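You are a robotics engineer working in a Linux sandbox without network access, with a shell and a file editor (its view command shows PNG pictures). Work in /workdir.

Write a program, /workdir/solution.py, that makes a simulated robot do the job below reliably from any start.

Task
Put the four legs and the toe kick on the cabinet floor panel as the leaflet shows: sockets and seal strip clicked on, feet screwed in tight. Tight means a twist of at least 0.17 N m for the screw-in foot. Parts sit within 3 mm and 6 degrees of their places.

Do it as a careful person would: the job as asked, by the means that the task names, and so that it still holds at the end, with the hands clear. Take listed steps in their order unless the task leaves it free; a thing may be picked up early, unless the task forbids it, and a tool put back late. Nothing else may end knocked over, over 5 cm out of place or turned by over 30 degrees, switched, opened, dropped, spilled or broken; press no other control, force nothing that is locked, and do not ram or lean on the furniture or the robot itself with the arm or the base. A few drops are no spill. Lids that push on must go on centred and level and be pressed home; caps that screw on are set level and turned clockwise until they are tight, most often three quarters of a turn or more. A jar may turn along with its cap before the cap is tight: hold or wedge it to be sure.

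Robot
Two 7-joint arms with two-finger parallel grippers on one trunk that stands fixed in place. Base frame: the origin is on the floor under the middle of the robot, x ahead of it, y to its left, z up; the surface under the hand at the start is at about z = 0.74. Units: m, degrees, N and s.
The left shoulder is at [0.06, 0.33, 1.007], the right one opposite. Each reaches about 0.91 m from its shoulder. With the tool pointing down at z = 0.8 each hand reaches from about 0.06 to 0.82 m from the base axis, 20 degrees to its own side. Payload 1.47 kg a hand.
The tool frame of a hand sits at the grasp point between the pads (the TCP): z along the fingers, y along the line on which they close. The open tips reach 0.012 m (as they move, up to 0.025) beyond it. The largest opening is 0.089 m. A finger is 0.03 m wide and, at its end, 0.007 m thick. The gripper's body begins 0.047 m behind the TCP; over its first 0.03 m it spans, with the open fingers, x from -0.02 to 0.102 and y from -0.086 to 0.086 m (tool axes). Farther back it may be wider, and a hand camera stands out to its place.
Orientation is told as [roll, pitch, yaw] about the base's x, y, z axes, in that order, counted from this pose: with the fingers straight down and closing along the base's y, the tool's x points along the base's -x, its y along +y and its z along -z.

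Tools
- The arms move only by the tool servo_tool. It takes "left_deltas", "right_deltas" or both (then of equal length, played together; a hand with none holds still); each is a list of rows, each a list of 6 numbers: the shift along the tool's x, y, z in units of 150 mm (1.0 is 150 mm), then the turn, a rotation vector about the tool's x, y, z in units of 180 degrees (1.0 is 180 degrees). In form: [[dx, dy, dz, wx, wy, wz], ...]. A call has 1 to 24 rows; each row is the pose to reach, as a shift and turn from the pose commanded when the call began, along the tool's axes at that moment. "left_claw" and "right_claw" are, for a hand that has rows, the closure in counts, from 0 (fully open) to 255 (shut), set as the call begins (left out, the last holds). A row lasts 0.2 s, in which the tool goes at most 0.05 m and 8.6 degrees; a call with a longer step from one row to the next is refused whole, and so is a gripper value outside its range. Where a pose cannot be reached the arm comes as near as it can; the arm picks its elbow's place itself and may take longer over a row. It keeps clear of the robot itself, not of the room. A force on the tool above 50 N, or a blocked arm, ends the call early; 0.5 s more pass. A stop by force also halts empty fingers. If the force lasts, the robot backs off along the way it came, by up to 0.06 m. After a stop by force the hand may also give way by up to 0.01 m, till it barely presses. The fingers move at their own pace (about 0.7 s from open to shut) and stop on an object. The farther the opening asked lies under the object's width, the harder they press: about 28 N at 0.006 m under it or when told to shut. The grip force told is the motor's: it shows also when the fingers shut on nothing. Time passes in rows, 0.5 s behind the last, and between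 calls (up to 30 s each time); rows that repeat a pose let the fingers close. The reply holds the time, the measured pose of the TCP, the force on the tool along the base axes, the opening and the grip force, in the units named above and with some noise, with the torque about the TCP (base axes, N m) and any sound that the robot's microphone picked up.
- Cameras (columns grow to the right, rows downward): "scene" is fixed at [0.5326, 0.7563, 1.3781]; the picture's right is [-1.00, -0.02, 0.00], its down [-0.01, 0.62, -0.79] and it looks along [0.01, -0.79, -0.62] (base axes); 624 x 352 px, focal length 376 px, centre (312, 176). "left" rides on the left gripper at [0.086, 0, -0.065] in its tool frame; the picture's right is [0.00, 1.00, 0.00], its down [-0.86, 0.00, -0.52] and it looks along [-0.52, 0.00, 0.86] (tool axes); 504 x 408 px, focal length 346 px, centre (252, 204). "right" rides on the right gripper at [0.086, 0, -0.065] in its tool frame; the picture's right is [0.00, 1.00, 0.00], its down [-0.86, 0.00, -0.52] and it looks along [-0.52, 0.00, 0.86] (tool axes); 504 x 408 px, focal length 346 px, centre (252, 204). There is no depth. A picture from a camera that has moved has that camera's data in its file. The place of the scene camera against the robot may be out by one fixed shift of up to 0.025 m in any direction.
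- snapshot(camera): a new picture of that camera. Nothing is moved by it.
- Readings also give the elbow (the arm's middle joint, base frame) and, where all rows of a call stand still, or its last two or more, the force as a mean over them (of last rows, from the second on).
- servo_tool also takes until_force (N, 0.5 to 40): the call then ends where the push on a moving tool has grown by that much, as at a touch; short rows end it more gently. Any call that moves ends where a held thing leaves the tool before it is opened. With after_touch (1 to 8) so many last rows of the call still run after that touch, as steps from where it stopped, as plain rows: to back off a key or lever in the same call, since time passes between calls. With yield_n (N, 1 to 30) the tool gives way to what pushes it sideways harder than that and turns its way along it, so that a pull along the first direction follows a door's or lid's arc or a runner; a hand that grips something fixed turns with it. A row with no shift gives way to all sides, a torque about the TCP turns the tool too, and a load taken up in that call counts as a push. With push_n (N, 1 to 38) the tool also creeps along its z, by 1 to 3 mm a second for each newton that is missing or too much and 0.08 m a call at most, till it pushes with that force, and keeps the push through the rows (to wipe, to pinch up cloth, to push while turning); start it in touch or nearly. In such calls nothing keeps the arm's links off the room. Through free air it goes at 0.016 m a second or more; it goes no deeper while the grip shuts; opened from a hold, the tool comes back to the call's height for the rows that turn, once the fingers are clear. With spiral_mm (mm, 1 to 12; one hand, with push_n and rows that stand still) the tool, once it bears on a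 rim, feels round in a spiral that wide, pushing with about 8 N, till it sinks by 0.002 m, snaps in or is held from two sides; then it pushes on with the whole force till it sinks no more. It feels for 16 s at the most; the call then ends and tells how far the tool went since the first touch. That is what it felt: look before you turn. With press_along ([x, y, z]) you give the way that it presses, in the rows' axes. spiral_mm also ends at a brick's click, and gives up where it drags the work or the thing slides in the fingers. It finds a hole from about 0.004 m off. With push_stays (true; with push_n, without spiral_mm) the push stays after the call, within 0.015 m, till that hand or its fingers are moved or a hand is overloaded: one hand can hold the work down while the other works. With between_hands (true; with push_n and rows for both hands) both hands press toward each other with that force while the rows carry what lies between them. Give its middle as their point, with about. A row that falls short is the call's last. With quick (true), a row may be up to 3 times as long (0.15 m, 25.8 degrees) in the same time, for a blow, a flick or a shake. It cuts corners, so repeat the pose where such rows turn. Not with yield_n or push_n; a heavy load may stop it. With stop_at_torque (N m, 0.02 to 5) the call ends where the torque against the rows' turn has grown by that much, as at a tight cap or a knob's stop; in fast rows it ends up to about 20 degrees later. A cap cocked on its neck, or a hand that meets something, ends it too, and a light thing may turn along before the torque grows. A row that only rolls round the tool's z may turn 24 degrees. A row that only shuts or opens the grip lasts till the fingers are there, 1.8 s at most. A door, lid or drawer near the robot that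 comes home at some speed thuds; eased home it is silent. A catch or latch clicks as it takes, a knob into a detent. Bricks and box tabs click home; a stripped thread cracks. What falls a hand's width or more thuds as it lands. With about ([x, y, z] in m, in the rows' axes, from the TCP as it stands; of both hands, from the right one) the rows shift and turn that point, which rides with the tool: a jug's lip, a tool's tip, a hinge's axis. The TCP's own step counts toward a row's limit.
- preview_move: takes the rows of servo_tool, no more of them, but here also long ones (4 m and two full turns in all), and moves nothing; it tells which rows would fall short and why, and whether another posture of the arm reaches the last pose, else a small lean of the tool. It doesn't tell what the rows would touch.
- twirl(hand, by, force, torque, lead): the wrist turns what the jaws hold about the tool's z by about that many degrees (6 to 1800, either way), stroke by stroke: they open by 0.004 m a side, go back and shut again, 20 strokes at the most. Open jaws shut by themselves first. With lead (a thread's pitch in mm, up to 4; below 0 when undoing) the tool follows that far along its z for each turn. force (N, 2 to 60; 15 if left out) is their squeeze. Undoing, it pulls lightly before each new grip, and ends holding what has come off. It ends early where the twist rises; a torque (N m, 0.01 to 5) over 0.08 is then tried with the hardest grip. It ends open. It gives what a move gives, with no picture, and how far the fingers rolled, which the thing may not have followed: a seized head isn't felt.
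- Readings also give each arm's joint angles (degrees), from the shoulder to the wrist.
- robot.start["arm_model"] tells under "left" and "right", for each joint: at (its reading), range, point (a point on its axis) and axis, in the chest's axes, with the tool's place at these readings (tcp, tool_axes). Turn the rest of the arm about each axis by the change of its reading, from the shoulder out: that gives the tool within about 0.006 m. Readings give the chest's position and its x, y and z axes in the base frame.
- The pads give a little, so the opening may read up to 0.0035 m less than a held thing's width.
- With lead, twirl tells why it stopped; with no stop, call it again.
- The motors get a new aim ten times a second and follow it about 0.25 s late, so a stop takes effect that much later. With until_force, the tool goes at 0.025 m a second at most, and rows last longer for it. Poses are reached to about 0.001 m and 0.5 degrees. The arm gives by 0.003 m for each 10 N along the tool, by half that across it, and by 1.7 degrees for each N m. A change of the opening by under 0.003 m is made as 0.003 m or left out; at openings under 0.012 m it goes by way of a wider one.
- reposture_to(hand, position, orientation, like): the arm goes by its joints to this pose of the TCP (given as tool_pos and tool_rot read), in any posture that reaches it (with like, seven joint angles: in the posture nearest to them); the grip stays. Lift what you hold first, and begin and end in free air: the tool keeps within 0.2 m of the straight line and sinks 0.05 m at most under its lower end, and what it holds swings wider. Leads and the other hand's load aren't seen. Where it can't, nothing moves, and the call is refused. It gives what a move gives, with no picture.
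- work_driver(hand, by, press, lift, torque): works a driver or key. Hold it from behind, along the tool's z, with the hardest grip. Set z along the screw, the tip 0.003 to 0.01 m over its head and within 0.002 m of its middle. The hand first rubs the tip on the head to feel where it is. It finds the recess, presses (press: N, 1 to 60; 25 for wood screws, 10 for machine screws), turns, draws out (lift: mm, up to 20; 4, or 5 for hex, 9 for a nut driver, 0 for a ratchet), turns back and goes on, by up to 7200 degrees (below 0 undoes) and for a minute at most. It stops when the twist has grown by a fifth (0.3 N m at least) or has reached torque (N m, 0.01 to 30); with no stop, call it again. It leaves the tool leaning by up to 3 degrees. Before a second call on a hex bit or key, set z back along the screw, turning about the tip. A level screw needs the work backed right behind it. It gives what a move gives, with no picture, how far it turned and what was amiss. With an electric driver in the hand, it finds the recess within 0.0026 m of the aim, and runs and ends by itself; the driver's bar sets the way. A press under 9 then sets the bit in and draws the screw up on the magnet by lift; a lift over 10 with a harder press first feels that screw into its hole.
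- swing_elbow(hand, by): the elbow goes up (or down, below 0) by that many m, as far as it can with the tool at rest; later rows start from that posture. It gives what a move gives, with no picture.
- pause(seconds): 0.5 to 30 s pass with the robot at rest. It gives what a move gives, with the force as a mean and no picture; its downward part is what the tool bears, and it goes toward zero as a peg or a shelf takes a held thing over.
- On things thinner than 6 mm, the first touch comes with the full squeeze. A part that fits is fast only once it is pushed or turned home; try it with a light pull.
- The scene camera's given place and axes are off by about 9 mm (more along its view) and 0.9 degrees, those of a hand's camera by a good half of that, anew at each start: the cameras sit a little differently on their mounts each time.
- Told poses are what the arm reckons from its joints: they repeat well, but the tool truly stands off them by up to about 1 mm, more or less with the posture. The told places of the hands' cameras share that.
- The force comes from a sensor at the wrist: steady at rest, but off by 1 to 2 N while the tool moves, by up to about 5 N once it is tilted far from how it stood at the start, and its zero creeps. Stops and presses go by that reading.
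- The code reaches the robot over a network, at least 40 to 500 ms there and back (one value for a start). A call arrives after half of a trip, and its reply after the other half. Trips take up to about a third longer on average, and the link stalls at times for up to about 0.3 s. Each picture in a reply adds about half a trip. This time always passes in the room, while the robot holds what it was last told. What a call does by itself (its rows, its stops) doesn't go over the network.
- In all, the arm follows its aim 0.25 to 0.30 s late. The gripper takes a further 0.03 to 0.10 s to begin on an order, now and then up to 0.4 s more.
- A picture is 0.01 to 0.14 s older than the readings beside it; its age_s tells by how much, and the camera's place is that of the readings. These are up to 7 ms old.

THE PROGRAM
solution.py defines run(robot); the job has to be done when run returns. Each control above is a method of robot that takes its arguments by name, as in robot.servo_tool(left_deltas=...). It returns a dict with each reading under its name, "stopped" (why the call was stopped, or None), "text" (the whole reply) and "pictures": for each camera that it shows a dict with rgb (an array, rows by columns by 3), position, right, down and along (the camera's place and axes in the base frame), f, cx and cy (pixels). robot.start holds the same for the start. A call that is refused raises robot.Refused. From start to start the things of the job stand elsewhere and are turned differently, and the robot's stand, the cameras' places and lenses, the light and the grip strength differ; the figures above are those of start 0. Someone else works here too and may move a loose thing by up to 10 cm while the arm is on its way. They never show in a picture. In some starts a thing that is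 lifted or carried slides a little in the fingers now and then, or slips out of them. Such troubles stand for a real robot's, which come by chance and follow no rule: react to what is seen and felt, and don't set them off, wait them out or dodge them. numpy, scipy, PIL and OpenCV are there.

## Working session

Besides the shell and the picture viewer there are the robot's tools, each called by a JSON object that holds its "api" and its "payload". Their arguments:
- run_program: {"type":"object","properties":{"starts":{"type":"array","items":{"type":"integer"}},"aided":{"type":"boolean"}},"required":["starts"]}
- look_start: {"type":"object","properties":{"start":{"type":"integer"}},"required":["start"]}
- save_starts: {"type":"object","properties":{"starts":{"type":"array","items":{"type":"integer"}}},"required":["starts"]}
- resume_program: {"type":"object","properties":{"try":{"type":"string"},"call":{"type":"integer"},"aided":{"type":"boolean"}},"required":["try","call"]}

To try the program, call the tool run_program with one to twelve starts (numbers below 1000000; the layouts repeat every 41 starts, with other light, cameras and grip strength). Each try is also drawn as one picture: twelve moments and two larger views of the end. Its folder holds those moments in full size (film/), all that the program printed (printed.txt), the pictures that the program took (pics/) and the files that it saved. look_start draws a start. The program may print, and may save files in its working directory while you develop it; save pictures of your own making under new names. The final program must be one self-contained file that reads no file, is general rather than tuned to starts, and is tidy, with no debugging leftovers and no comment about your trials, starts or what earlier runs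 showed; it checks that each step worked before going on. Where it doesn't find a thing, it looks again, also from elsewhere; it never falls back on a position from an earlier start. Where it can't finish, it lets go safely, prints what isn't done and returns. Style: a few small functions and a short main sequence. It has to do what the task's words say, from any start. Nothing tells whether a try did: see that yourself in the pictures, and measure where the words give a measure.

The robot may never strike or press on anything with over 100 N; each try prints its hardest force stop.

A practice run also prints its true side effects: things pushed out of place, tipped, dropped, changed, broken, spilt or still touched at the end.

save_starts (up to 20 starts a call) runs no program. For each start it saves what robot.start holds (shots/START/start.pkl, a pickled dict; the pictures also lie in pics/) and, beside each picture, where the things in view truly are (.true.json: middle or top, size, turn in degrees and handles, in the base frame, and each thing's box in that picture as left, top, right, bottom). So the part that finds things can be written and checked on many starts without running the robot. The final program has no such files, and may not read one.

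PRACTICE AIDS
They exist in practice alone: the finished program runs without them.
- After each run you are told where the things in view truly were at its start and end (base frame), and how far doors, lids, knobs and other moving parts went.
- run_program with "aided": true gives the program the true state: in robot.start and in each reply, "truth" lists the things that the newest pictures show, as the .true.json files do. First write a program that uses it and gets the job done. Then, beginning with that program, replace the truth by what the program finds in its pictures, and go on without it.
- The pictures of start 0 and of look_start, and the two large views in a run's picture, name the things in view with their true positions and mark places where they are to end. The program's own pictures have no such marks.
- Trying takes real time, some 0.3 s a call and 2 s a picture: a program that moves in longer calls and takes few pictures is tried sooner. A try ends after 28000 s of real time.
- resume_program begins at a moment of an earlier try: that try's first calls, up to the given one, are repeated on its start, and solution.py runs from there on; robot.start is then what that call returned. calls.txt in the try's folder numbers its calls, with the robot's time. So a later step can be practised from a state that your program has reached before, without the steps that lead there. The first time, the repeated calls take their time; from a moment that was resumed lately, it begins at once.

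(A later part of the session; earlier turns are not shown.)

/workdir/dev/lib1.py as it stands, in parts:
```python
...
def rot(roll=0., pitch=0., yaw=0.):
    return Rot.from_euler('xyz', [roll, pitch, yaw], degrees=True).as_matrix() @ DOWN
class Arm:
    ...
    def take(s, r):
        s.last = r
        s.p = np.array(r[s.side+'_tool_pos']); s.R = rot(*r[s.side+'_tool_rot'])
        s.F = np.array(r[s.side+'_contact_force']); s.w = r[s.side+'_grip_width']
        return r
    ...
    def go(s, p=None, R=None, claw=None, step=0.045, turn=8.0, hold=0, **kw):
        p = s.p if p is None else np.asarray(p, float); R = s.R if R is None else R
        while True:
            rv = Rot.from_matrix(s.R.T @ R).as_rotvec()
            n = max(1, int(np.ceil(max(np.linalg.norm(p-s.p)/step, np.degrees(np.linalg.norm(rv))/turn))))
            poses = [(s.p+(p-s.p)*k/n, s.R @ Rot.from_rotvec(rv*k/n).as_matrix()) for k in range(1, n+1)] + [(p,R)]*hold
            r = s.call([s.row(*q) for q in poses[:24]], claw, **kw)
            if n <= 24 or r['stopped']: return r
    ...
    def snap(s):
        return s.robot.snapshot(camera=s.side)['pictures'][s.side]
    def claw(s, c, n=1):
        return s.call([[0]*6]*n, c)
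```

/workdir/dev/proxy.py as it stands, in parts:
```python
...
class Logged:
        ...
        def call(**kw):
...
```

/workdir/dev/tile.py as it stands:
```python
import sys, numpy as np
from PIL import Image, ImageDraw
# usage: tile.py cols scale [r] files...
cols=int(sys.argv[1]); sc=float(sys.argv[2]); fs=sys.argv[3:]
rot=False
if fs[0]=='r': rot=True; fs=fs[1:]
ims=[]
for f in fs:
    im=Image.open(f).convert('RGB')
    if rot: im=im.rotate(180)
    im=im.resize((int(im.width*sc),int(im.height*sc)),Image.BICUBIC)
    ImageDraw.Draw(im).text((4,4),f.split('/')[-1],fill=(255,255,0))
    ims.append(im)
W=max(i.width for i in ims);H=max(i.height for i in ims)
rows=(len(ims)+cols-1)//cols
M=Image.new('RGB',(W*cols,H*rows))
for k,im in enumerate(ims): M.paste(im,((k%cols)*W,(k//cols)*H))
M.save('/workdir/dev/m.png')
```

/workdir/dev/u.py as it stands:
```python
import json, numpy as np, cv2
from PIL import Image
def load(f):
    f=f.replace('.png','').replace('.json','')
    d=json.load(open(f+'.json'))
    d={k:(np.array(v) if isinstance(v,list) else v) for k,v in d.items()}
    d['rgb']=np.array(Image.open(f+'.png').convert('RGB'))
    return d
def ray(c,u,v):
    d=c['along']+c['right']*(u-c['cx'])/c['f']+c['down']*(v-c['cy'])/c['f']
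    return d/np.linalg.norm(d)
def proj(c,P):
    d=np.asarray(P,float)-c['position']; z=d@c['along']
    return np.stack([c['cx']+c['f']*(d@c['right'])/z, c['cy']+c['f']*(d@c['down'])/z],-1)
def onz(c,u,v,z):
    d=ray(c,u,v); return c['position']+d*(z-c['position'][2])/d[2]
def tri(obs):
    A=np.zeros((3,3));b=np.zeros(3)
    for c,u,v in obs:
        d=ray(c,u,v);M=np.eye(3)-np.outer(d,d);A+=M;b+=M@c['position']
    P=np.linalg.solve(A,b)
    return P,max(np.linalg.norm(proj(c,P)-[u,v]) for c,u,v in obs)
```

View /workdir/dev/m.png

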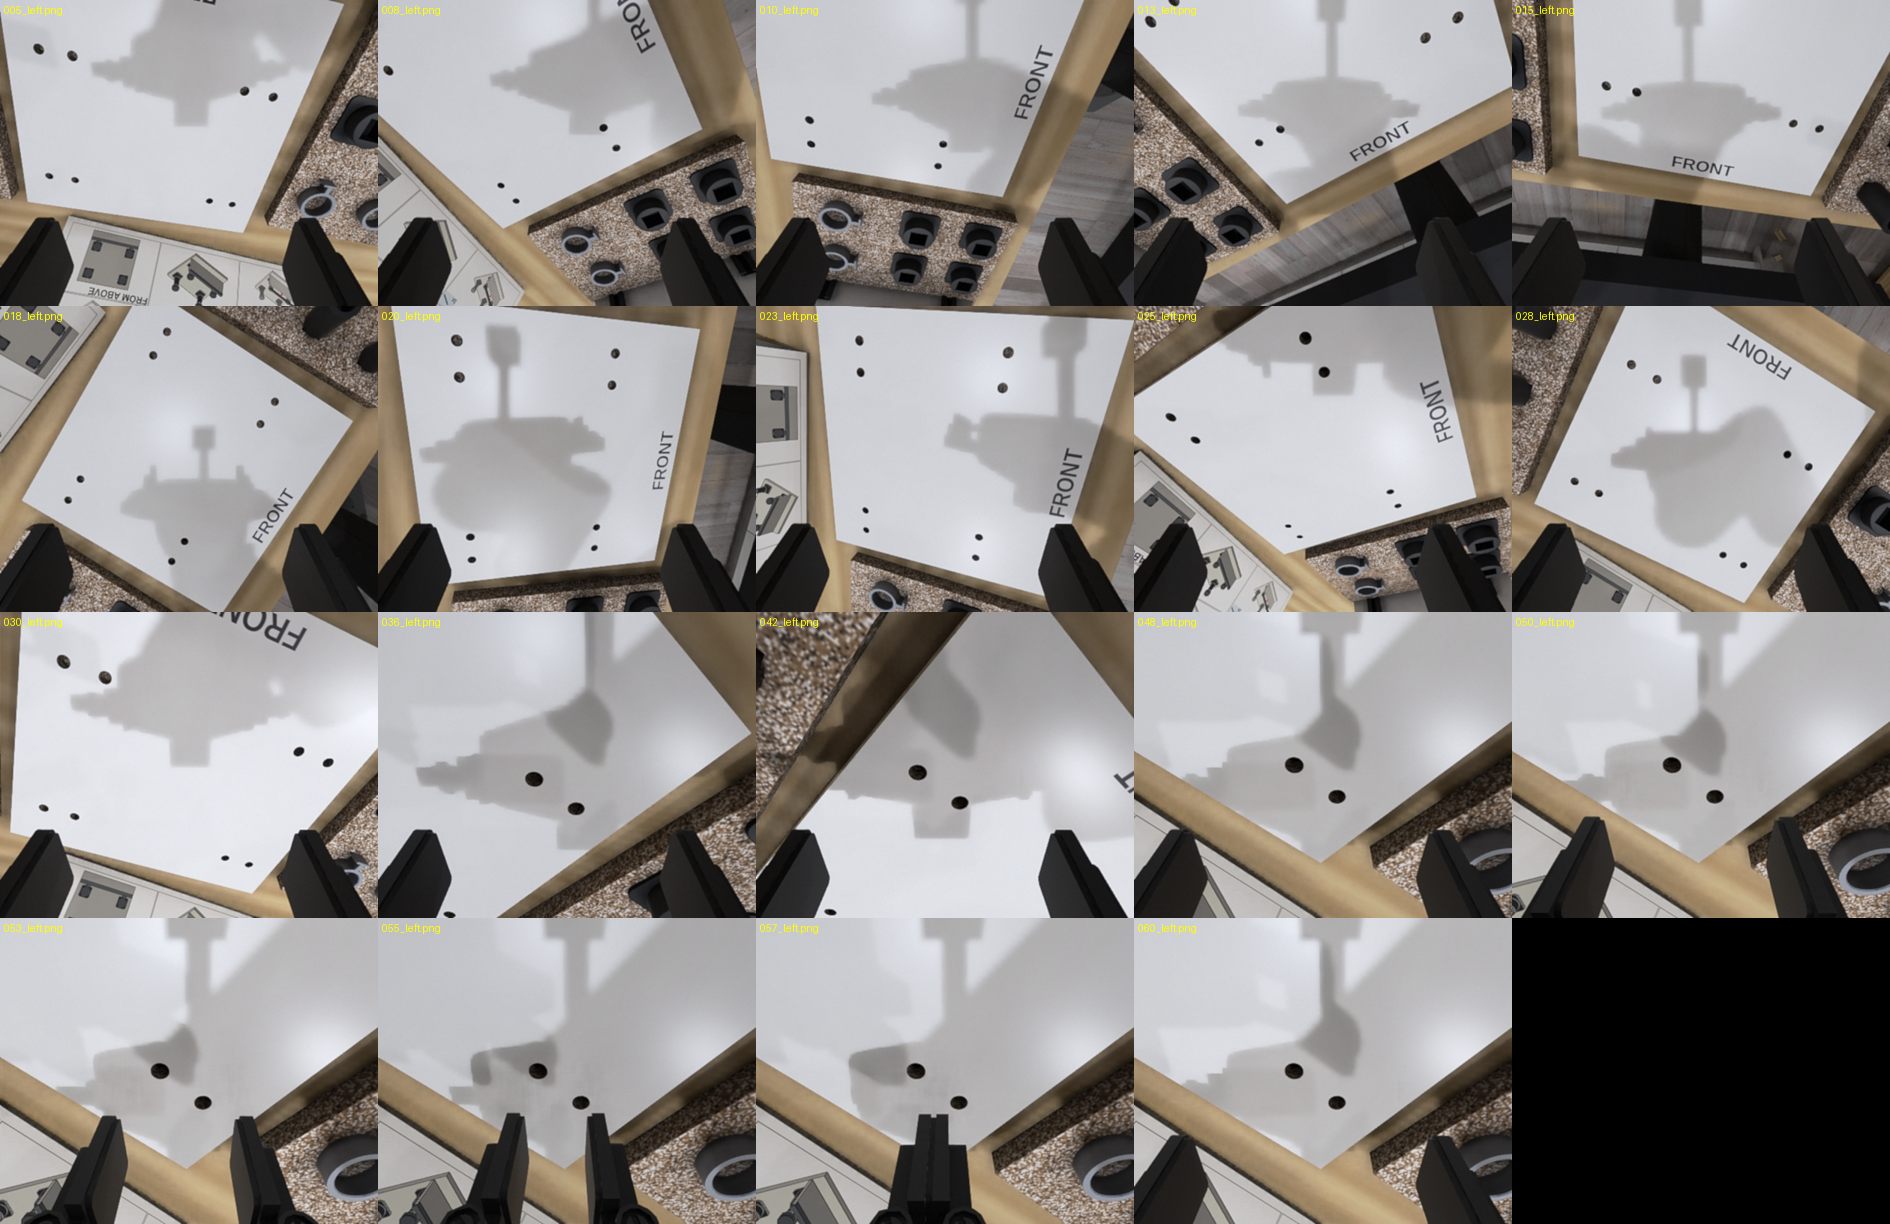

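```bash
cd /workdir; cat > dev/ba.py <<'E'
import sys; sys.path.insert(0,'/workdir/dev')
from u import *
import pickle
from scipy.optimize import least_squares
from scipy.spatial.transform import Rotation as Rot
np.set_printoptions(precision=3,suppress=True,linewidth=200)
data=pickle.load(open(sys.argv[1],'rb'))
def blobs(rgb):
    g=rgb.astype(np.float32).mean(2)
    bg=cv2.morphologyEx(g,cv2.MORPH_CLOSE,cv2.getStructuringElement(cv2.MORPH_ELLIPSE,(35,35)))
    r=g/np.maximum(bg,1)
    n,lab,st,_=cv2.connectedComponentsWithStats((r<0.6).astype(np.uint8))
    out=[]
    for i in range(1,n):
        x,y,w,h,a=st[i]
        if a<12 or a>700 or x<3 or y<3 or x+w>501 or y+h>405 or a<0.55*w*h: continue
        m=cv2.dilate((lab==i).astype(np.uint8),np.ones((5,5),np.uint8))>0
        ring=(cv2.dilate(m.astype(np.uint8),np.ones((5,5),np.uint8))>0)&~m
        if r[ring].min()<0.7 or g[ring].mean()<100: continue
        wgt=np.clip((0.75-g/np.median(g[ring]))/0.35,0,1)*m
        yy,xx=np.nonzero(m)
        out.append(((xx*wgt[m]).sum()/wgt.sum()+.5,(yy*wgt[m]).sum()/wgt.sum()+.5,wgt.sum()))
    return out
cs,sn=np.cos(np.radians(-92)),np.sin(np.radians(-92))
H0=np.array([[sx*0.105+d,y] for sx in(-1,1) for y in(-0.058,0.105) for d in(-0.016,0.016)])
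H=np.c_[0.589+cs*H0[:,0]-sn*H0[:,1],-0.009+sn*H0[:,0]+cs*H0[:,1],np.full(8,0.758)]
for side in('left','right'):
    obs=[]
    for k,(s,p,R,c) in enumerate(data):
        if s!=side: continue
        C=np.c_[c['right'],c['down'],c['along']]
        if k%14==0: print('mount',R.T@(c['position']-p),R.T@C)
        for u,v,a in blobs(c['rgb']):
            P=onz(c,u,v,0.758);d=np.linalg.norm(H-P,axis=1)
            if d.min()<0.014: obs.append((k,d.argmin(),u,v,c['position'],C,a))
    K=np.array([o[0] for o in obs]);I=np.array([o[1] for o in obs]);UV=np.array([o[2:4] for o in obs]);PP=np.array([o[4] for o in obs]);CC=np.array([o[5] for o in obs])
    def res(x,use):
        e=x[6:11]*use
        h=np.c_[x[12:].reshape(8,2),np.full(8,x[11])]
        q=np.einsum('nij,ni->nj',CC,h[I]-PP)-x[:3]/1000
        q=q@Rot.from_rotvec(np.radians(x[3:6])).as_matrix()
        n=q[:,:2]/q[:,2:];r2=(n**2).sum(1,keepdims=True)
        return np.r_[(n*(1+e[1]*r2+e[4]*r2**2)*345.9*(1+e[0])+[252+e[2],204+e[3]]-UV).ravel(),x[6:11]*1e-3]
    for use in([0,0,0,0,0],[1,0,0,0,0],[1,1,0,0,0],[1,1,1,1,0],[1,1,1,1,1]):
        s=least_squares(res,np.r_[np.zeros(11),0.758,H[:,:2].ravel()],args=(np.array(use),),x_scale='jac',loss='soft_l1')
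        print(side,len(obs),use,'rms %.3f'%np.sqrt(np.mean(s.fun**2)),s.x[:11],'z %.4f'%s.x[11])
        if use==[1,1,0,0,0]:
            h=s.x[12:].reshape(8,2);e=s.fun[:-5].reshape(-1,2)
            print(np.array([e[K==k].mean(0) for k in np.unique(K)]).T)
    print(h.mean(0)*1000)
    ax=(h[4:].mean(0)-h[:4].mean(0));ax/=np.linalg.norm(ax);print(np.degrees(np.arctan2(ax[1],ax[0])))
    print(((h-[0.589,-0.009])@np.array([ax,[-ax[1],ax[0]]]).T*1000).T)
    print('dia',np.median([2*np.sqrt(o[6]/np.pi/345.9**2*((o[5][:,2]@(H[o[1]]-o[4]))**3)/(o[4][2]-0.758)) for o in obs])*1000)
E
python3 dev/ba.py runs/006_start0/cal.pkl
```

```text
mount [ 0.087 -0.    -0.066] [[ 0.    -0.856 -0.517]
 [ 1.     0.001 -0.001]
 [ 0.001 -0.517  0.856]]
left 81 [0, 0, 0, 0, 0] rms 0.176 [ 4.783 -1.135  3.95   0.173 -0.024 -0.098  0.    -0.     0.     0.     0.   ] z 0.7594
left 81 [1, 0, 0, 0, 0] rms 0.176 [ 4.791 -1.164  3.785  0.168 -0.026 -0.098  0.001 -0.     0.    -0.     0.   ] z 0.7594
left 81 [1, 1, 0, 0, 0] rms 0.170 [ 4.857 -1.156  3.325  0.167 -0.039 -0.1    0.001  0.003  0.    -0.     0.   ] z 0.7595
[[-0.047  0.057  0.21  -0.144  0.013 -0.112 -0.026 -0.034  0.348 -0.151 -0.001  0.197  0.083 -0.355]
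 [-0.005  0.078 -0.026 -0.001  0.098 -0.065 -0.12   0.06  -0.228  0.099  0.047 -0.324  0.422  0.093]]
left 81 [1, 1, 1, 1, 0] rms 0.168 [ 4.847 -1.107  3.367  0.102 -0.053 -0.104  0.001  0.003 -0.12   0.491 -0.   ] z 0.7595
left 81 [1, 1, 1, 1, 1] rms 0.168 [ 4.848 -1.106  3.364  0.101 -0.053 -0.104  0.001  0.003 -0.114  0.498 -0.001] z 0.7595
[611.606  -8.775]
-91.73654608158472
[[-121.952  -89.895 -121.895  -89.879   88.158  120.158   88.055  119.971]
 [ -54.791  -54.815   99.972   99.989  -54.866  -54.862  100.027  100.056]]
dia 9.38105222194783
mount [ 0.088  0.    -0.066] [[-0.001 -0.856 -0.516]
 [ 1.     0.001 -0.002]
 [ 0.002 -0.516  0.856]]
right 82 [0, 0, 0, 0, 0] rms 0.178 [-1.217  2.272  5.897  0.245  0.04   0.152  0.    -0.    -0.     0.     0.   ] z 0.7585
right 82 [1, 0, 0, 0, 0] rms 0.178 [-1.217  2.264  5.838  0.243  0.04   0.153  0.    -0.     0.    -0.     0.   ] z 0.7585
right 82 [1, 1, 0, 0, 0] rms 0.178 [-1.224  2.265  5.77   0.244  0.042  0.154  0.     0.001  0.     0.    -0.   ] z 0.7585
[[ 0.044  0.151 -0.02   0.013 -0.006  0.032 -0.112  0.108 -0.13  -0.219  0.232 -0.018 -0.058 -0.089]
 [ 0.268  0.006 -0.28  -0.13   0.04  -0.059 -0.024  0.372 -0.084 -0.301  0.029 -0.105 -0.088  0.201]]
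right 82 [1, 1, 1, 1, 0] rms 0.174 [-1.21   2.333  5.859  0.137  0.046  0.153  0.    -0.001  0.05   0.781  0.   ] z 0.7585
right 82 [1, 1, 1, 1, 1] rms 0.173 [-1.215  2.344  5.838  0.13   0.04   0.154  0.     0.002  0.003  0.834 -0.004] z 0.7585
[610.821  -9.425]
-91.76827021897276
[[-121.186  -89.182 -121.217  -89.225   88.733  120.73    88.662  120.7  ]
 [ -55.615  -55.611   99.269   99.254  -55.621  -55.613   99.247   99.283]]
dia 9.78637196324924
```

```bash
cd /workdir; cat > dev/lg.sh <<'E'
#!/bin/bash
# lg.sh run [from [to]]
d=$(ls -d /workdir/runs/$1* | tail -1)
awk -v a=${2:-0} -v b=${3:-100000} '/^[0-9]/{n=$1} n>=a && n<=b' $d/log.txt | grep -v "^[0-9]* snapshot" | sed "s/servo_tool //; s/_deltas//; s/'//g; s/left/L/g; s/right/R/g" | if [ -z "$J" ]; then sed -E 's/ \[[-0-9.]+(,[-0-9.]+){6}\]//g'; else cat; fi | cut -c1-${W:-330}
E
chmod +x dev/lg.sh
cat > dev/exp_common.py <<'E'
def cl(w): return int(np.clip(round((0.0888-w)/0.000349),0,255))
def tip(w): return 0.012+np.sqrt(0.055**2-(0.0355-(0.0888-w)/2)**2)-0.042
PY=-91.75
def leg(side,sx,y):
    m=np.array([611.606,-8.775] if side=='left' else [610.821,-9.425])/1000
    c,s=np.cos(np.radians(PY)),np.sin(np.radians(PY))
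    x,y=sx*0.105,y-0.0225
    return m+[c*x-s*y,s*x+c*y]
def pick(A,xy,top,w,depth,yaw,clear=0.93):
    R=rot(0,0,yaw); z=top+tip(w)-depth
    A.go([*xy,clear],R,claw=cl(w+0.018))
    A.go([*xy,top+0.04],R); A.snap()
    A.go([*xy,z],R,step=0.02,until_force=10)
    A.claw(255); A.snap()
    A.go([*xy,z+0.03],R,step=0.01)
    A.go([*xy,clear],R); A.snap()
    return z-top
E
cat dev/lib1.py dev/proxy.py dev/exp_common.py > solution.py; cat >> solution.py <<'E'
def run(robot):
    robot=Logged(robot)
    L, Rr = Arm(robot,'left'), Arm(robot,'right')
    Rr.go([0.32,-0.42,1.05],rot(0,0,-90))
    L.go([0.456,0.228,0.95],rot(0,0,86))
    for d in (0.0001,0.0001,0.0003,0.0003,0.001,0.001,-0.001,-0.001,0,0):
        L.call([[0,d/0.15,0,0,0,0]])
    for d in (0.005,0.005,0.005,-0.005,-0.005,-0.005):
        L.call([[0,0,d/0.15,0,0,0]]*4)
    h=pick(L,(0.456,0.228),0.784,0.044,0.017,86)
    xy=leg('left',-1,-0.055); R=rot(0,0,PY+180)
    L.go([*xy,0.93],R)
    L.go([*(xy+[0,0.04]),0.782+h+0.05],R); L.snap()
    L.go([*xy,0.782+h+0.018],R); L.snap()
    L.go([*xy,0.782+h-0.002],R,step=0.005,until_force=4); L.snap()
    L.call([[0]*6]*3,push_n=35,spiral_mm=4); L.snap()
    L.call([[0]*6]*3)
    L.claw(cl(0.062))
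    L.go([*xy,0.85],R); L.snap()
    L.go([*xy,0.95],R)
    L.go([0.32,0.42,1.05],rot(0,0,90))
    h=pick(Rr,(0.458,-0.227),0.819,0.034,0.03,-90,0.95)
    xy=leg('right',-1,-0.055); R=rot(0,0,PY)
    Rr.go([0.55,0,0.95],R); Rr.snap()
    Rr.go([*(xy+[0,-0.04]),0.841+h+0.05],R); Rr.snap()
    Rr.go([*xy,0.841+h+0.022],R); Rr.snap()
    Rr.go([*xy,0.841+h-0.005],R,step=0.005,until_force=4); Rr.snap()
    Rr.call([[0]*6]*3,push_n=20,spiral_mm=4); Rr.snap()
    Rr.call([[0]*6]*3)
    Rr.claw(cl(0.052))
    Rr.go([*xy,0.91],R); Rr.snap()
E
```

```text
(no output)
```

{"api": "run_program", "payload": {"starts": [0]}}

```text
start 0: the program ran to its end; ended at 95 s after 65 calls; force stops 0; side effects: none; picture: runs/007_start0/film.png
truly, at the start (base frame, m): cabinet floor panel middle [0.589, -0.009, 0.749], turned -92.0 degrees; leg tube middle [0.458, -0.227, 0.782], turned -90.0 degrees; leg tube middle [0.536, -0.227, 0.782], turned -90.0 degrees; leg tube middle [0.614, -0.227, 0.782], turned -90.0 degrees; leg tube middle [0.692, -0.227, 0.782], turned -90.0 degrees; toe kick clip middle [0.663, 0.303, 0.768], turned -94.0 degrees; toe kick clip middle [0.657, 0.214, 0.768], turned -94.0 degrees; toe kick middle [0.58, 0.387, 0.796], turned 176.0 degrees; leg socket middle [0.463, 0.318, 0.766], turned -94.0 degrees; screw-in foot middle [0.458, -0.307, 0.768], turned -90.0 degrees; leg socket middle [0.456, 0.228, 0.766], turned -94.0 degrees; screw-in foot middle [0.536, -0.307, 0.768], turned -90.0 degrees; leg socket middle [0.554, 0.311, 0.766], turned -94.0 degrees; screw-in foot middle [0.614, -0.307, 0.768], turned -90.0 degrees; leg socket middle [0.548, 0.221, 0.766], turned -94.0 degrees; screw-in foot middle [0.692, -0.307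, 0.768], turned -90.0 degrees
truly, at the end (base frame, m): cabinet floor panel middle [0.588, -0.009, 0.749], turned -91.0 degrees; leg tube middle [0.536, 0.097, 0.8], turned -91.0 degrees; leg tube middle [0.614, -0.227, 0.782], turned -90.0 degrees; leg tube middle [0.692, -0.227, 0.782], turned -90.0 degrees; toe kick clip middle [0.663, 0.303, 0.768], turned -94.0 degrees; toe kick clip middle [0.657, 0.214, 0.768], turned -94.0 degrees; toe kick middle [0.58, 0.387, 0.796], turned 176.0 degrees; leg socket middle [0.463, 0.318, 0.766], turned -94.0 degrees; screw-in foot middle [0.458, -0.307, 0.768], turned -90.0 degrees; leg socket middle [0.536, 0.097, 0.764], turned -91.0 degrees; leg socket middle [0.554, 0.311, 0.766], turned -94.0 degrees; screw-in foot middle [0.614, -0.307, 0.768], turned -90.0 degrees; leg socket middle [0.548, 0.221, 0.766], turned -94.0 degrees; screw-in foot middle [0.692, -0.307, 0.768], turned -90.0 degrees; seal strip middle [0.575, -0.39, 0.774], turned 0.0 degrees; socket board middle [0.574, 0.3, 0.75], turned -94.0 degrees
```

```bash
cd /workdir; dev/lg.sh 007; python3 dev/tile.py 5 0.75 $(ls runs/007_start0/pics/*.png | tail -n +4)
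```

```text
1 {R: 12} t=3.1 | [0.3194,-0.4202,1.0496] [0.1,0.2,-89.9] [-0.2,0.0,0.2] [0.0,-0.01,0.0] 0.0888 0.1
2 {L: 11} t=6.1 | [0.4559,0.2286,0.9492] [0.1,0.1,86.1] [0.1,-0.3,0.1] [0.04,0.01,0.0] 0.0888 0.0
3 {L: 1} t=7.2 | [0.4558,0.2284,0.9497] [0.0,0.1,85.9] [0.2,-0.6,0.2] [0.09,0.03,0.0] 0.0888 0.1
4 {L: 1} t=8.2 | [0.4557,0.2283,0.9497] [0.1,0.1,85.9] [0.2,0.0,0.0] [0.01,0.03,0.0] 0.0888 0.0
5 {L: 1} t=9.3 | [0.4557,0.2283,0.9497] [0.1,0.1,85.9] [0.2,-0.3,0.0] [0.05,0.03,0.0] 0.0888 0.1
6 {L: 1} t=10.3 | [0.4546,0.2283,0.95] [0.0,0.1,85.9] [0.3,-0.3,0.3] [0.04,0.04,0.0] 0.0888 0.0
7 {L: 1} t=11.3 | [0.4538,0.2281,0.95] [0.0,0.1,85.9] [0.2,-0.5,0.0] [0.07,0.03,0.0] 0.0888 0.0
8 {L: 1} t=12.4 | [0.4529,0.2282,0.9501] [0.0,0.1,85.9] [0.3,-0.5,0.2] [0.06,0.04,0.01] 0.0888 0.1
9 {L: 1} t=13.4 | [0.4537,0.2285,0.9498] [0.1,0.0,85.9] [0.1,-0.1,0.1] [0.01,0.01,-0.01] 0.0888 0.0
10 {L: 1} t=14.4 | [0.4552,0.2281,0.9499] [0.1,0.1,85.9] [0.1,-0.3,-0.1] [0.04,0.01,0.01] 0.0888 0.0
11 {L: 1} t=15.5 | [0.4551,0.2281,0.9499] [0.1,0.1,85.9] [0.1,-0.2,0.3] [0.03,0.0,0.0] 0.0888 0.1
12 {L: 1} t=16.5 | [0.4551,0.2281,0.9499] [0.1,0.1,85.9] [0.0,-0.1,0.1] [0.01,-0.01,0.0] 0.0888 0.0
13 {L: 4} t=18.2 | [0.4548,0.228,0.9448] [0.1,0.1,85.9] [0.1,-0.4,-0.1] [0.06,0.0,0.01] 0.0888 0.0
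14 {L: 4} t=19.8 | [0.4551,0.228,0.94] [0.0,0.1,85.9] [-0.1,-0.2,0.0] [0.02,-0.01,0.0] 0.0888 0.0
15 {L: 4} t=21.4 | [0.4553,0.2281,0.935] [0.1,0.1,85.9] [0.6,0.0,0.2] [0.0,0.1,0.0] 0.0888 0.1
16 {L: 4} t=23.1 | [0.4551,0.2283,0.9394] [0.1,0.1,85.9] [0.0,-0.2,0.0] [0.04,0.0,0.0] 0.0888 0.0
17 {L: 4} t=24.8 | [0.455,0.2282,0.9445] [0.1,0.0,85.9] [0.2,-0.3,0.0] [0.05,0.02,0.0] 0.0888 0.1
18 {L: 4} t=26.4 | [0.4555,0.2283,0.95] [0.1,0.0,85.9] [0.3,0.0,0.1] [0.0,0.04,0.01] 0.0888 0.1
19 {L: 1, L_claw: 77} t=27.5 | [0.4558,0.2283,0.9301] [0.1,0.0,85.9] [-0.5,-0.1,0.2] [0.01,-0.07,0.01] 0.0622 0.1
20 {L: 3} t=28.9 | [0.4565,0.2278,0.8237] [0.0,0.1,86.4] [0.0,0.1,0.1] [-0.04,-0.01,0.01] 0.0622 0.0
22 {until_force: 10, L: 2} t=31.6 | [0.4558,0.228,0.7908] [-0.1,0.1,85.8] [0.2,-0.3,-0.2] [0.04,0.01,0.01] 0.0622 0.0
23 {L: 1, L_claw: 255} t=33.5 | [0.4556,0.2279,0.7907] [-0.1,0.0,85.8] [0.1,-0.3,0.0] [0.04,-0.01,0.0] 0.0425 27.7
25 {L: 3} t=35.4 | [0.4558,0.2276,0.8205] [-0.1,0.1,85.9] [0.2,-0.2,-0.7] [0.03,0.02,0.01] 0.0425 27.3
26 {L: 3} t=37.0 | [0.456,0.2279,0.9299] [0.1,-0.4,86.3] [0.0,0.1,0.0] [-0.02,0.0,0.0] 0.0425 27.8
28 {L: 4} t=39.1 | [0.5374,0.0982,0.9303] [-0.1,0.3,87.9] [0.0,0.2,-0.2] [-0.05,-0.01,0.0] 0.0425 28.0
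29 {L: 3} t=40.8 | [0.5361,0.1386,0.8387] [0.0,-0.2,88.5] [0.2,-0.2,-0.3] [0.02,0.03,0.0] 0.0425 27.7
31 {L: 2} t=42.5 | [0.5383,0.0981,0.8066] [-0.1,-0.1,88.1] [0.0,-0.3,-0.3] [0.05,-0.01,0.01] 0.0425 28.2
33 {until_force: 4, L: 5} t=44.6 | [0.5377,0.0982,0.7975] [0.0,0.0,88.1] [-0.2,0.4,0.5] [-0.04,0.04,0.0] 0.0425 27.4 STOP<stopped in row 4 (L hand): the force on the tool changed by as much as was asked; the commanded pose now lies on the rows line, as far along as the tool got> >> stopped in row 4 (L hand): the force on the too
35 {push_n: 35, spiral_mm: 4, L: 3} t=53.3 | [0.5364,0.0974,0.7881] [0.3,-0.1,88.2] [0.7,0.4,-1.9] [-0.1,0.07,0.06] 0.0425 27.6 STOP<stopped in row 3 (L hand): it sank and bears again, or is held from two sides; the commanded pose is now the measured one> >> the L tool went since the first touch: [-0.0016, -0.0008, -0.0089] / he
37 {L: 3} t=55.2 | [0.5364,0.0974,0.7881] [0.3,-0.1,88.2] [-1.2,0.9,-3.1] [-0.03,0.08,0.11] 0.0425 28.2
38 {L: 1, L_claw: 77} t=56.5 | [0.5373,0.0972,0.7891] [0.0,0.0,88.3] [0.3,0.1,-0.2] [-0.01,0.04,0.0] 0.0625 0.1
39 {L: 2} t=58.5 | [0.5371,0.0987,0.8485] [0.1,0.0,88.3] [0.1,-0.2,-0.2] [0.02,0.01,0.01] 0.0625 0.0
41 {L: 3} t=60.5 | [0.537,0.0986,0.9505] [0.0,0.0,88.3] [0.6,-0.1,-0.2] [0.01,0.1,0.01] 0.0625 0.1
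42 {L: 9} t=63.9 | [0.3216,0.4203,1.051] [0.1,0.1,89.6] [0.3,-0.1,-0.1] [0.01,0.03,0.0] 0.0625 0.1
43 {R: 6, R_claw: 105} t=66.0 | [0.4579,-0.2272,0.9503] [-0.1,0.1,-89.9] [0.1,0.1,0.4] [-0.01,0.02,0.0] 0.0522 0.0
44 {R: 3} t=67.4 | [0.458,-0.2271,0.8582] [0.0,0.2,-89.9] [-0.4,0.1,0.0] [-0.02,-0.03,0.0] 0.0522 0.1
46 {until_force: 10, R: 3} t=70.5 | [0.4578,-0.2272,0.8141] [0.1,-0.3,-89.8] [-0.2,0.0,0.4] [0.0,-0.03,0.02] 0.0522 0.1
47 {R: 1, R_claw: 255} t=72.4 | [0.4576,-0.2271,0.8143] [0.1,-0.3,-90.2] [-0.1,0.1,0.2] [-0.01,-0.01,0.01] 0.034 28.1
49 {R: 3} t=74.5 | [0.4582,-0.2272,0.8436] [0.0,0.1,-89.9] [-0.2,-0.1,-0.2] [0.01,-0.01,0.01] 0.034 27.2
50 {R: 3} t=75.9 | [0.459,-0.2265,0.9498] [0.0,-0.3,-90.0] [-0.1,0.2,-0.1] [-0.03,-0.01,0.01] 0.034 27.5
52 {R: 6} t=78.5 | [0.5506,0.0001,0.9505] [-0.1,0.0,-91.6] [0.3,0.1,0.3] [-0.02,0.03,0.0] 0.034 27.3
54 {R: 2} t=81.1 | [0.5366,0.0585,0.8863] [0.0,0.1,-91.7] [-0.2,0.1,0.1] [-0.01,-0.04,0.01] 0.034 27.8
56 {R: 2} t=83.0 | [0.536,0.0978,0.8569] [-0.1,0.1,-91.6] [-0.3,0.1,-0.1] [-0.01,-0.04,0.02] 0.034 27.5
58 {until_force: 4, R: 6} t=85.1 | [0.5369,0.0967,0.8489] [0.0,0.0,-92.2] [-0.3,-0.4,0.3] [-0.03,0.0,0.01] 0.034 27.0 STOP<stopped in row 4 (R hand): the force on the tool changed by as much as was asked; the commanded pose now lies on the rows line, as far along as the tool got> >> stopped in row 4 (R hand): the force on the to
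60 {push_n: 20, spiral_mm: 4, R: 3} t=89.1 | [0.5354,0.097,0.8322] [0.8,0.0,-92.1] [0.0,0.2,0.4] [-0.02,-0.04,0.0] 0.034 27.2 STOP<stopped in row 3 (R hand): it sank and bears again, or is held from two sides; the commanded pose is now the measured one> >> the R tool went since the first touch: [-0.0013, 0.0, -0.0169] / stopped 
62 {R: 3} t=91.8 | [0.5356,0.097,0.8322] [0.8,0.0,-92.1] [-0.7,-0.1,2.4] [-0.09,0.0,0.02] 0.034 27.2
63 {R: 1, R_claw: 105} t=93.1 | [0.5357,0.0968,0.8308] [0.8,0.0,-92.1] [-0.3,0.3,0.3] [-0.03,-0.04,0.01] 0.0525 0.0
64 {R: 2} t=94.4 | [0.5365,0.0981,0.9105] [0.0,0.2,-91.5] [-0.3,0.3,0.7] [-0.04,-0.03,0.01] 0.0525 0.0
```

View /workdir/dev/m.png

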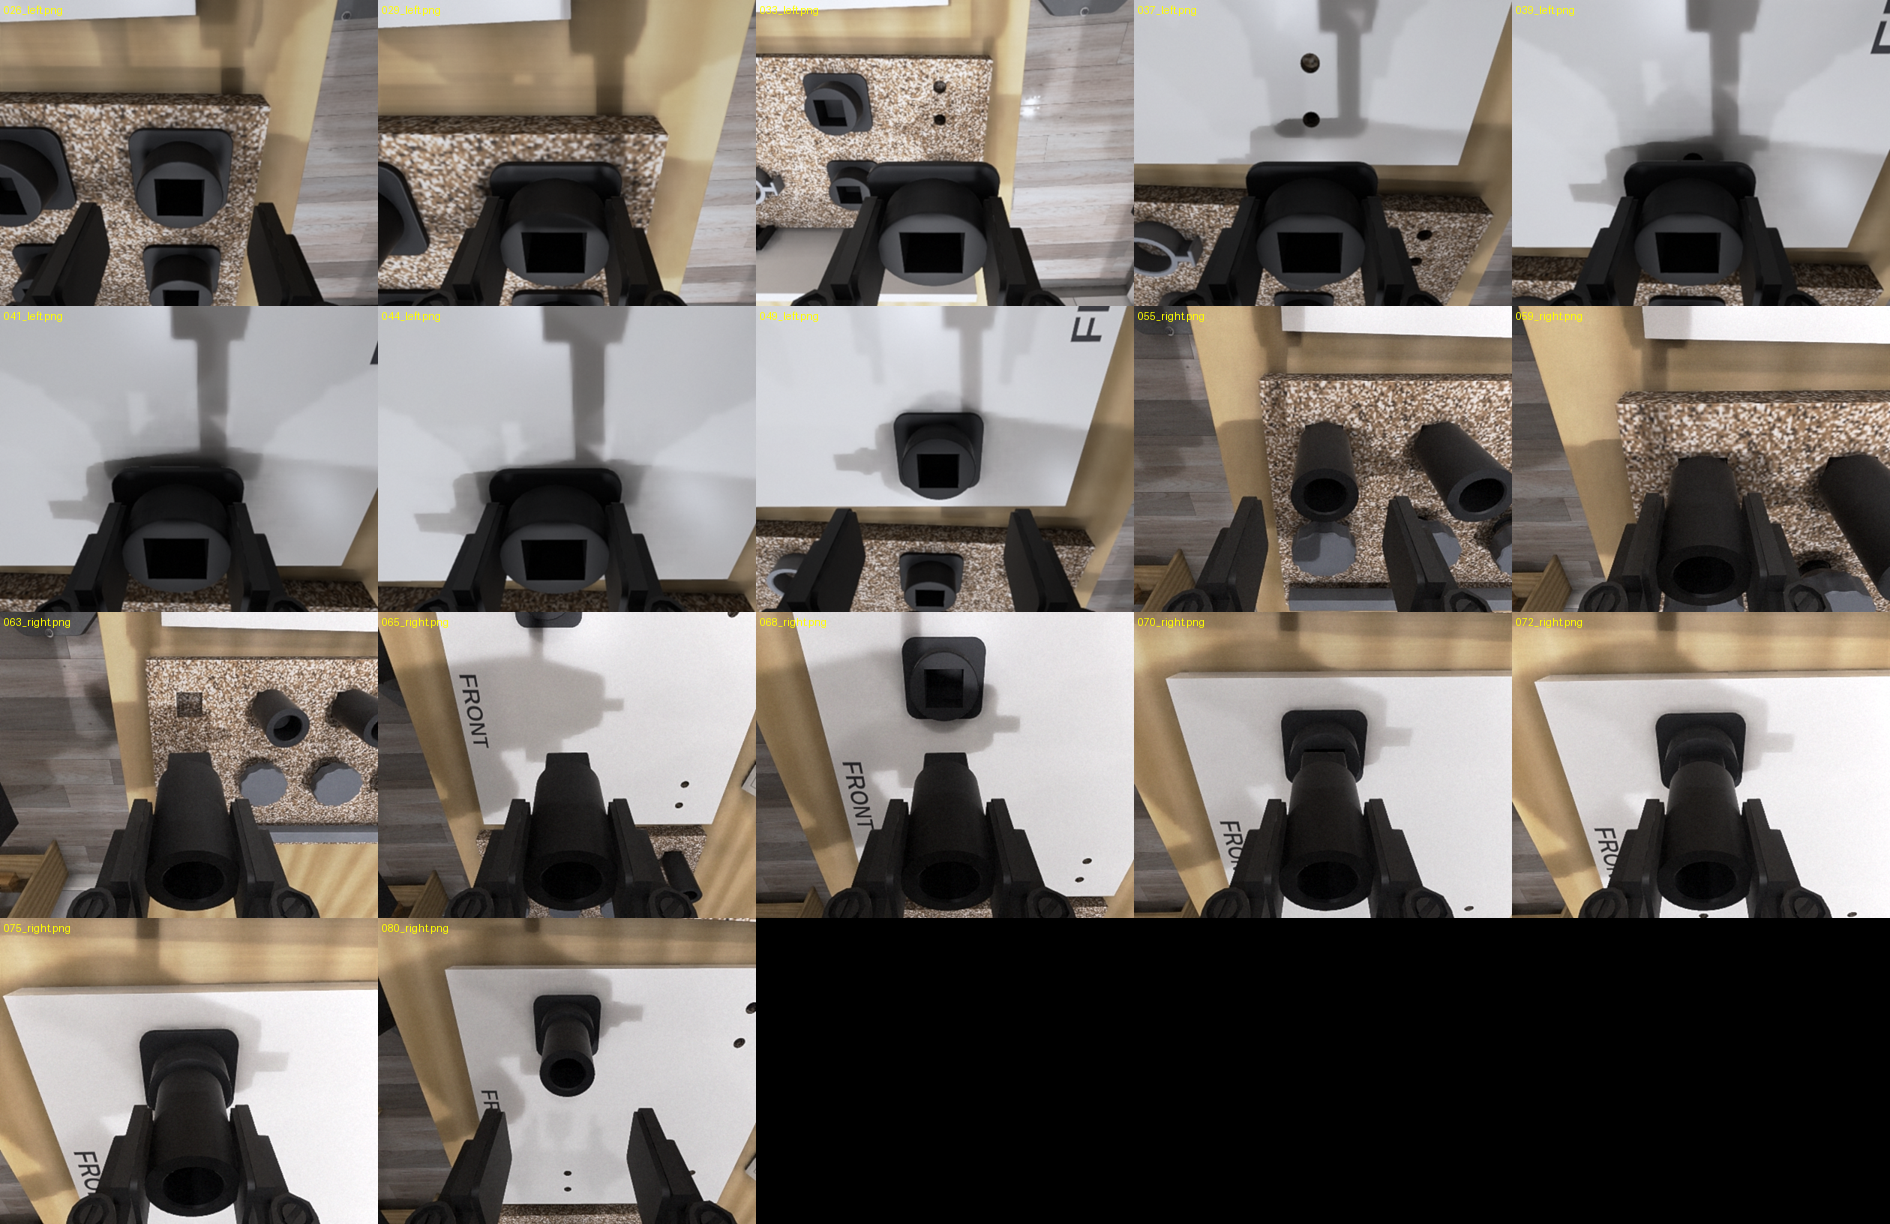

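```bash
cd /workdir; grep -E "^(35|60) " runs/007_start0/log.txt | sed 's/.*>> //' ; cat > dev/proxy.py <<'E'

# ---------------------------------------------------------------- dev logging
class Logged:
    KEYS = ('tool_pos', 'tool_rot', 'contact_force', 'ft_torque', 'grip_width', 'joint angles')
    def __init__(self, robot):
        self._r = robot; self.start = robot.start; self.Refused = robot.Refused
        self.n = 0; self.f = open('log.txt', 'w')
        global LOG
        LOG = self
    def note(self, *a):
        with np.printoptions(precision=4, suppress=True, linewidth=250):
            print('#', *a, file=self.f, flush=True)
    def __getattr__(self, name):
        fn = getattr(self._r, name)
        def call(**kw):
            try:
                r = fn(**kw)
            except Exception as e:
                self.note('REFUSED', name, e); raise
            self.n += 1
            args = ','.join(f"{k}={len(v) if k.endswith('deltas') else (np.round(v, 3).tolist() if isinstance(v, (list, float)) else v)}" for k, v in kw.items())
            s = f"{self.n} {name} {args}"
            sides = [h for h in ('left', 'right') if h + '_deltas' in kw or kw.get('hand') == h] or (['left', 'right'] if name == 'pause' else [])
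            if 't' in r:
                s += f" t={r['t']}"
                for h in sides:
                    s += ' | ' + ' '.join(str(r.get(h + '_' + k)).replace(' ', '') for k in self.KEYS)
            extra = [l for l in r['text'].split('\n') if not l.startswith(('t:', 'left_', 'right_', 'chest', 'taken')) and 'joints allow' not in l]
            if extra: s += ' >> ' + ' / '.join(extra)
            s = s.replace('the force on the tool changed by as much as was asked', 'TOUCH').replace("the commanded pose now lies on the rows' line, as far along as the tool got", 'cmd=line').replace('the commanded pose is now the measured one', 'cmd=meas').replace('it sank and bears again, or is held from two sides', 'SANK').replace(' (left hand)', '').replace(' (right hand)', '').replace('stopped in row', 'row')
            if set(r) - {'pictures', 'text', 'stopped', 't', 'truth'} - {k for k in r if k.startswith(('left_', 'right_', 'chest'))}:
                s += ' KEYS ' + str([k for k in r if k not in ('pictures', 'text', 'stopped', 't', 'truth') and not k.startswith(('left_', 'right_', 'chest'))])
            print(s, file=self.f, flush=True)
            return r
        return call
E
cat dev/lib1.py dev/proxy.py dev/exp_common.py > solution.py; cat >> solution.py <<'E'
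def run(robot):
    robot=Logged(robot)
    L, Rr = Arm(robot,'left'), Arm(robot,'right')
    Rr.go([0.5,-0.1,0.95],rot(0,0,-90))
    Rr.go([0.32,-0.42,1.05],rot(0,0,-90))
    # second socket, slowly, to see the force curve
    L.go([0.5,0.25,0.95],rot(0,0,86))
    h=pick(L,(0.548,0.221),0.784,0.044,0.017,86)
    xy=leg('left',1,-0.055)+[-0.0007,0]; R=rot(0,0,PY+180.3)
    L.go([*xy,0.93],R)
    L.go([*(xy+[0,0.04]),0.782+h+0.05],R); L.snap()
    L.go([*xy,0.782+h+0.014],R); L.go([*xy,0.782+h+0.013],R); L.snap()
    for k in range(24):
        L.call([[0,0,0.001/0.15,0,0,0]]*3)
        if L.F[2]>36: break
    L.call([[0,0,-0.01/0.15,0,0,0]]*3)
    L.claw(cl(0.062))
    L.go([*xy,0.85],R); L.snap()
    L.go([*xy,0.95],R)
    # clip
    c=np.array([0.657,0.214])+0.006*np.array([np.cos(np.radians(-4)),np.sin(np.radians(-4))])
    h=pick(L,c,0.776,0.044,0.013,-4+0,0.93)
    xy=leg('left',-1,-0.055)+[-0.0007,0]; R=rot(0,0,PY+90)
    L.go([*xy,0.93],R); L.snap()
    L.go([*(xy+[0.04,0]),0.853+h+0.03],R); L.snap()
    L.go([*xy,0.853+h+0.005],R); L.snap()
    L.go([*xy,0.798+h-0.004],R,step=0.005,until_force=4); L.snap()
    L.call([[0]*6]*3,push_n=12,spiral_mm=3); L.snap()
    L.claw(cl(0.056))
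    L.go([*xy,0.90],R); L.snap()
    L.go([*xy,0.95],R)
    L.go([0.32,0.42,1.05],rot(0,0,90))
    h=pick(Rr,(0.458,-0.307),0.791,0.05,0.014,-90,0.95)
    xy=leg('right',-1,-0.055)+[-0.0007,0]; R=rot(0,0,-90)
    Rr.go([0.55,0,0.95],R); Rr.snap()
    Rr.go([*(xy+[0,-0.04]),0.837+0.046+h+0.03],R); Rr.snap()
    Rr.go([*xy,0.837+0.046+h+0.005],R); Rr.snap()
    Rr.go([*xy,0.837+0.02+h],R,step=0.005,until_force=4); Rr.snap()
    Rr.call([[0]*6]*3,push_n=8,spiral_mm=3); Rr.snap()
    for k in range(3):
        Rr.take(robot.twirl(hand='right',by=360,force=25,torque=0.25,lead=3)); Rr.snap()
    Rr.go([*xy,0.95],R); Rr.snap()
E
```

```text
the left tool went since the first touch: [-0.0016, -0.0008, -0.0089] / heard: snap / stopped in row 3 (left hand): it sank and bears again, or is held from two sides; the commanded pose is now the measured one
the right tool went since the first touch: [-0.0013, 0.0, -0.0169] / stopped in row 3 (right hand): it sank and bears again, or is held from two sides; the commanded pose is now the measured one
```

{"api": "resume_program", "payload": {"try": "runs/007_start0", "call": 64}}

```text
start 0: the program ran to its end; ended at 337 s after 98 calls; force stops 0; side effects: none; picture: runs/008_start0/film.png
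truly, at the start (base frame, m): cabinet floor panel middle [0.589, -0.009, 0.749], turned -92.0 degrees; leg tube middle [0.458, -0.227, 0.782], turned -90.0 degrees; leg tube middle [0.536, -0.227, 0.782], turned -90.0 degrees; leg tube middle [0.614, -0.227, 0.782], turned -90.0 degrees; leg tube middle [0.692, -0.227, 0.782], turned -90.0 degrees; toe kick clip middle [0.663, 0.303, 0.768], turned -94.0 degrees; toe kick clip middle [0.657, 0.214, 0.768], turned -94.0 degrees; toe kick middle [0.58, 0.387, 0.796], turned 176.0 degrees; leg socket middle [0.463, 0.318, 0.766], turned -94.0 degrees; screw-in foot middle [0.458, -0.307, 0.768], turned -90.0 degrees; leg socket middle [0.456, 0.228, 0.766], turned -94.0 degrees; screw-in foot middle [0.536, -0.307, 0.768], turned -90.0 degrees; leg socket middle [0.554, 0.311, 0.766], turned -94.0 degrees; screw-in foot middle [0.614, -0.307, 0.768], turned -90.0 degrees; leg socket middle [0.548, 0.221, 0.766], turned -94.0 degrees; screw-in foot middle [0.692, -0.307, 0.768], turned -90.0 degrees
truly, at the end (base frame, m): cabinet floor panel middle [0.587, -0.009, 0.749], turned -91.0 degrees; leg tube middle [0.535, 0.097, 0.8], turned -92.0 degrees; leg tube middle [0.536, -0.227, 0.782], turned -90.0 degrees; leg tube middle [0.614, -0.227, 0.782], turned -90.0 degrees; leg tube middle [0.692, -0.227, 0.782], turned -90.0 degrees; toe kick clip middle [0.663, 0.303, 0.768], turned -94.0 degrees; toe kick clip middle [0.529, 0.097, 0.79], turned -93.0 degrees; toe kick middle [0.58, 0.387, 0.796], turned 176.0 degrees; leg socket middle [0.463, 0.318, 0.766], turned -94.0 degrees; screw-in foot middle [0.535, 0.097, 0.839], turned -84.0 degrees; leg socket middle [0.535, 0.097, 0.765], turned -91.0 degrees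; leg socket middle [0.554, 0.311, 0.766], turned -94.0 degrees; leg socket middle [0.53, -0.113, 0.765], turned -91.0 degrees; screw-in foot middle [0.692, -0.307, 0.768], turned -90.0 degrees; seal strip middle [0.575, -0.39, 0.774], turned 0.0 degrees; socket board middle [0.574, 0.3, 0.75], turned -94.0 degrees
```

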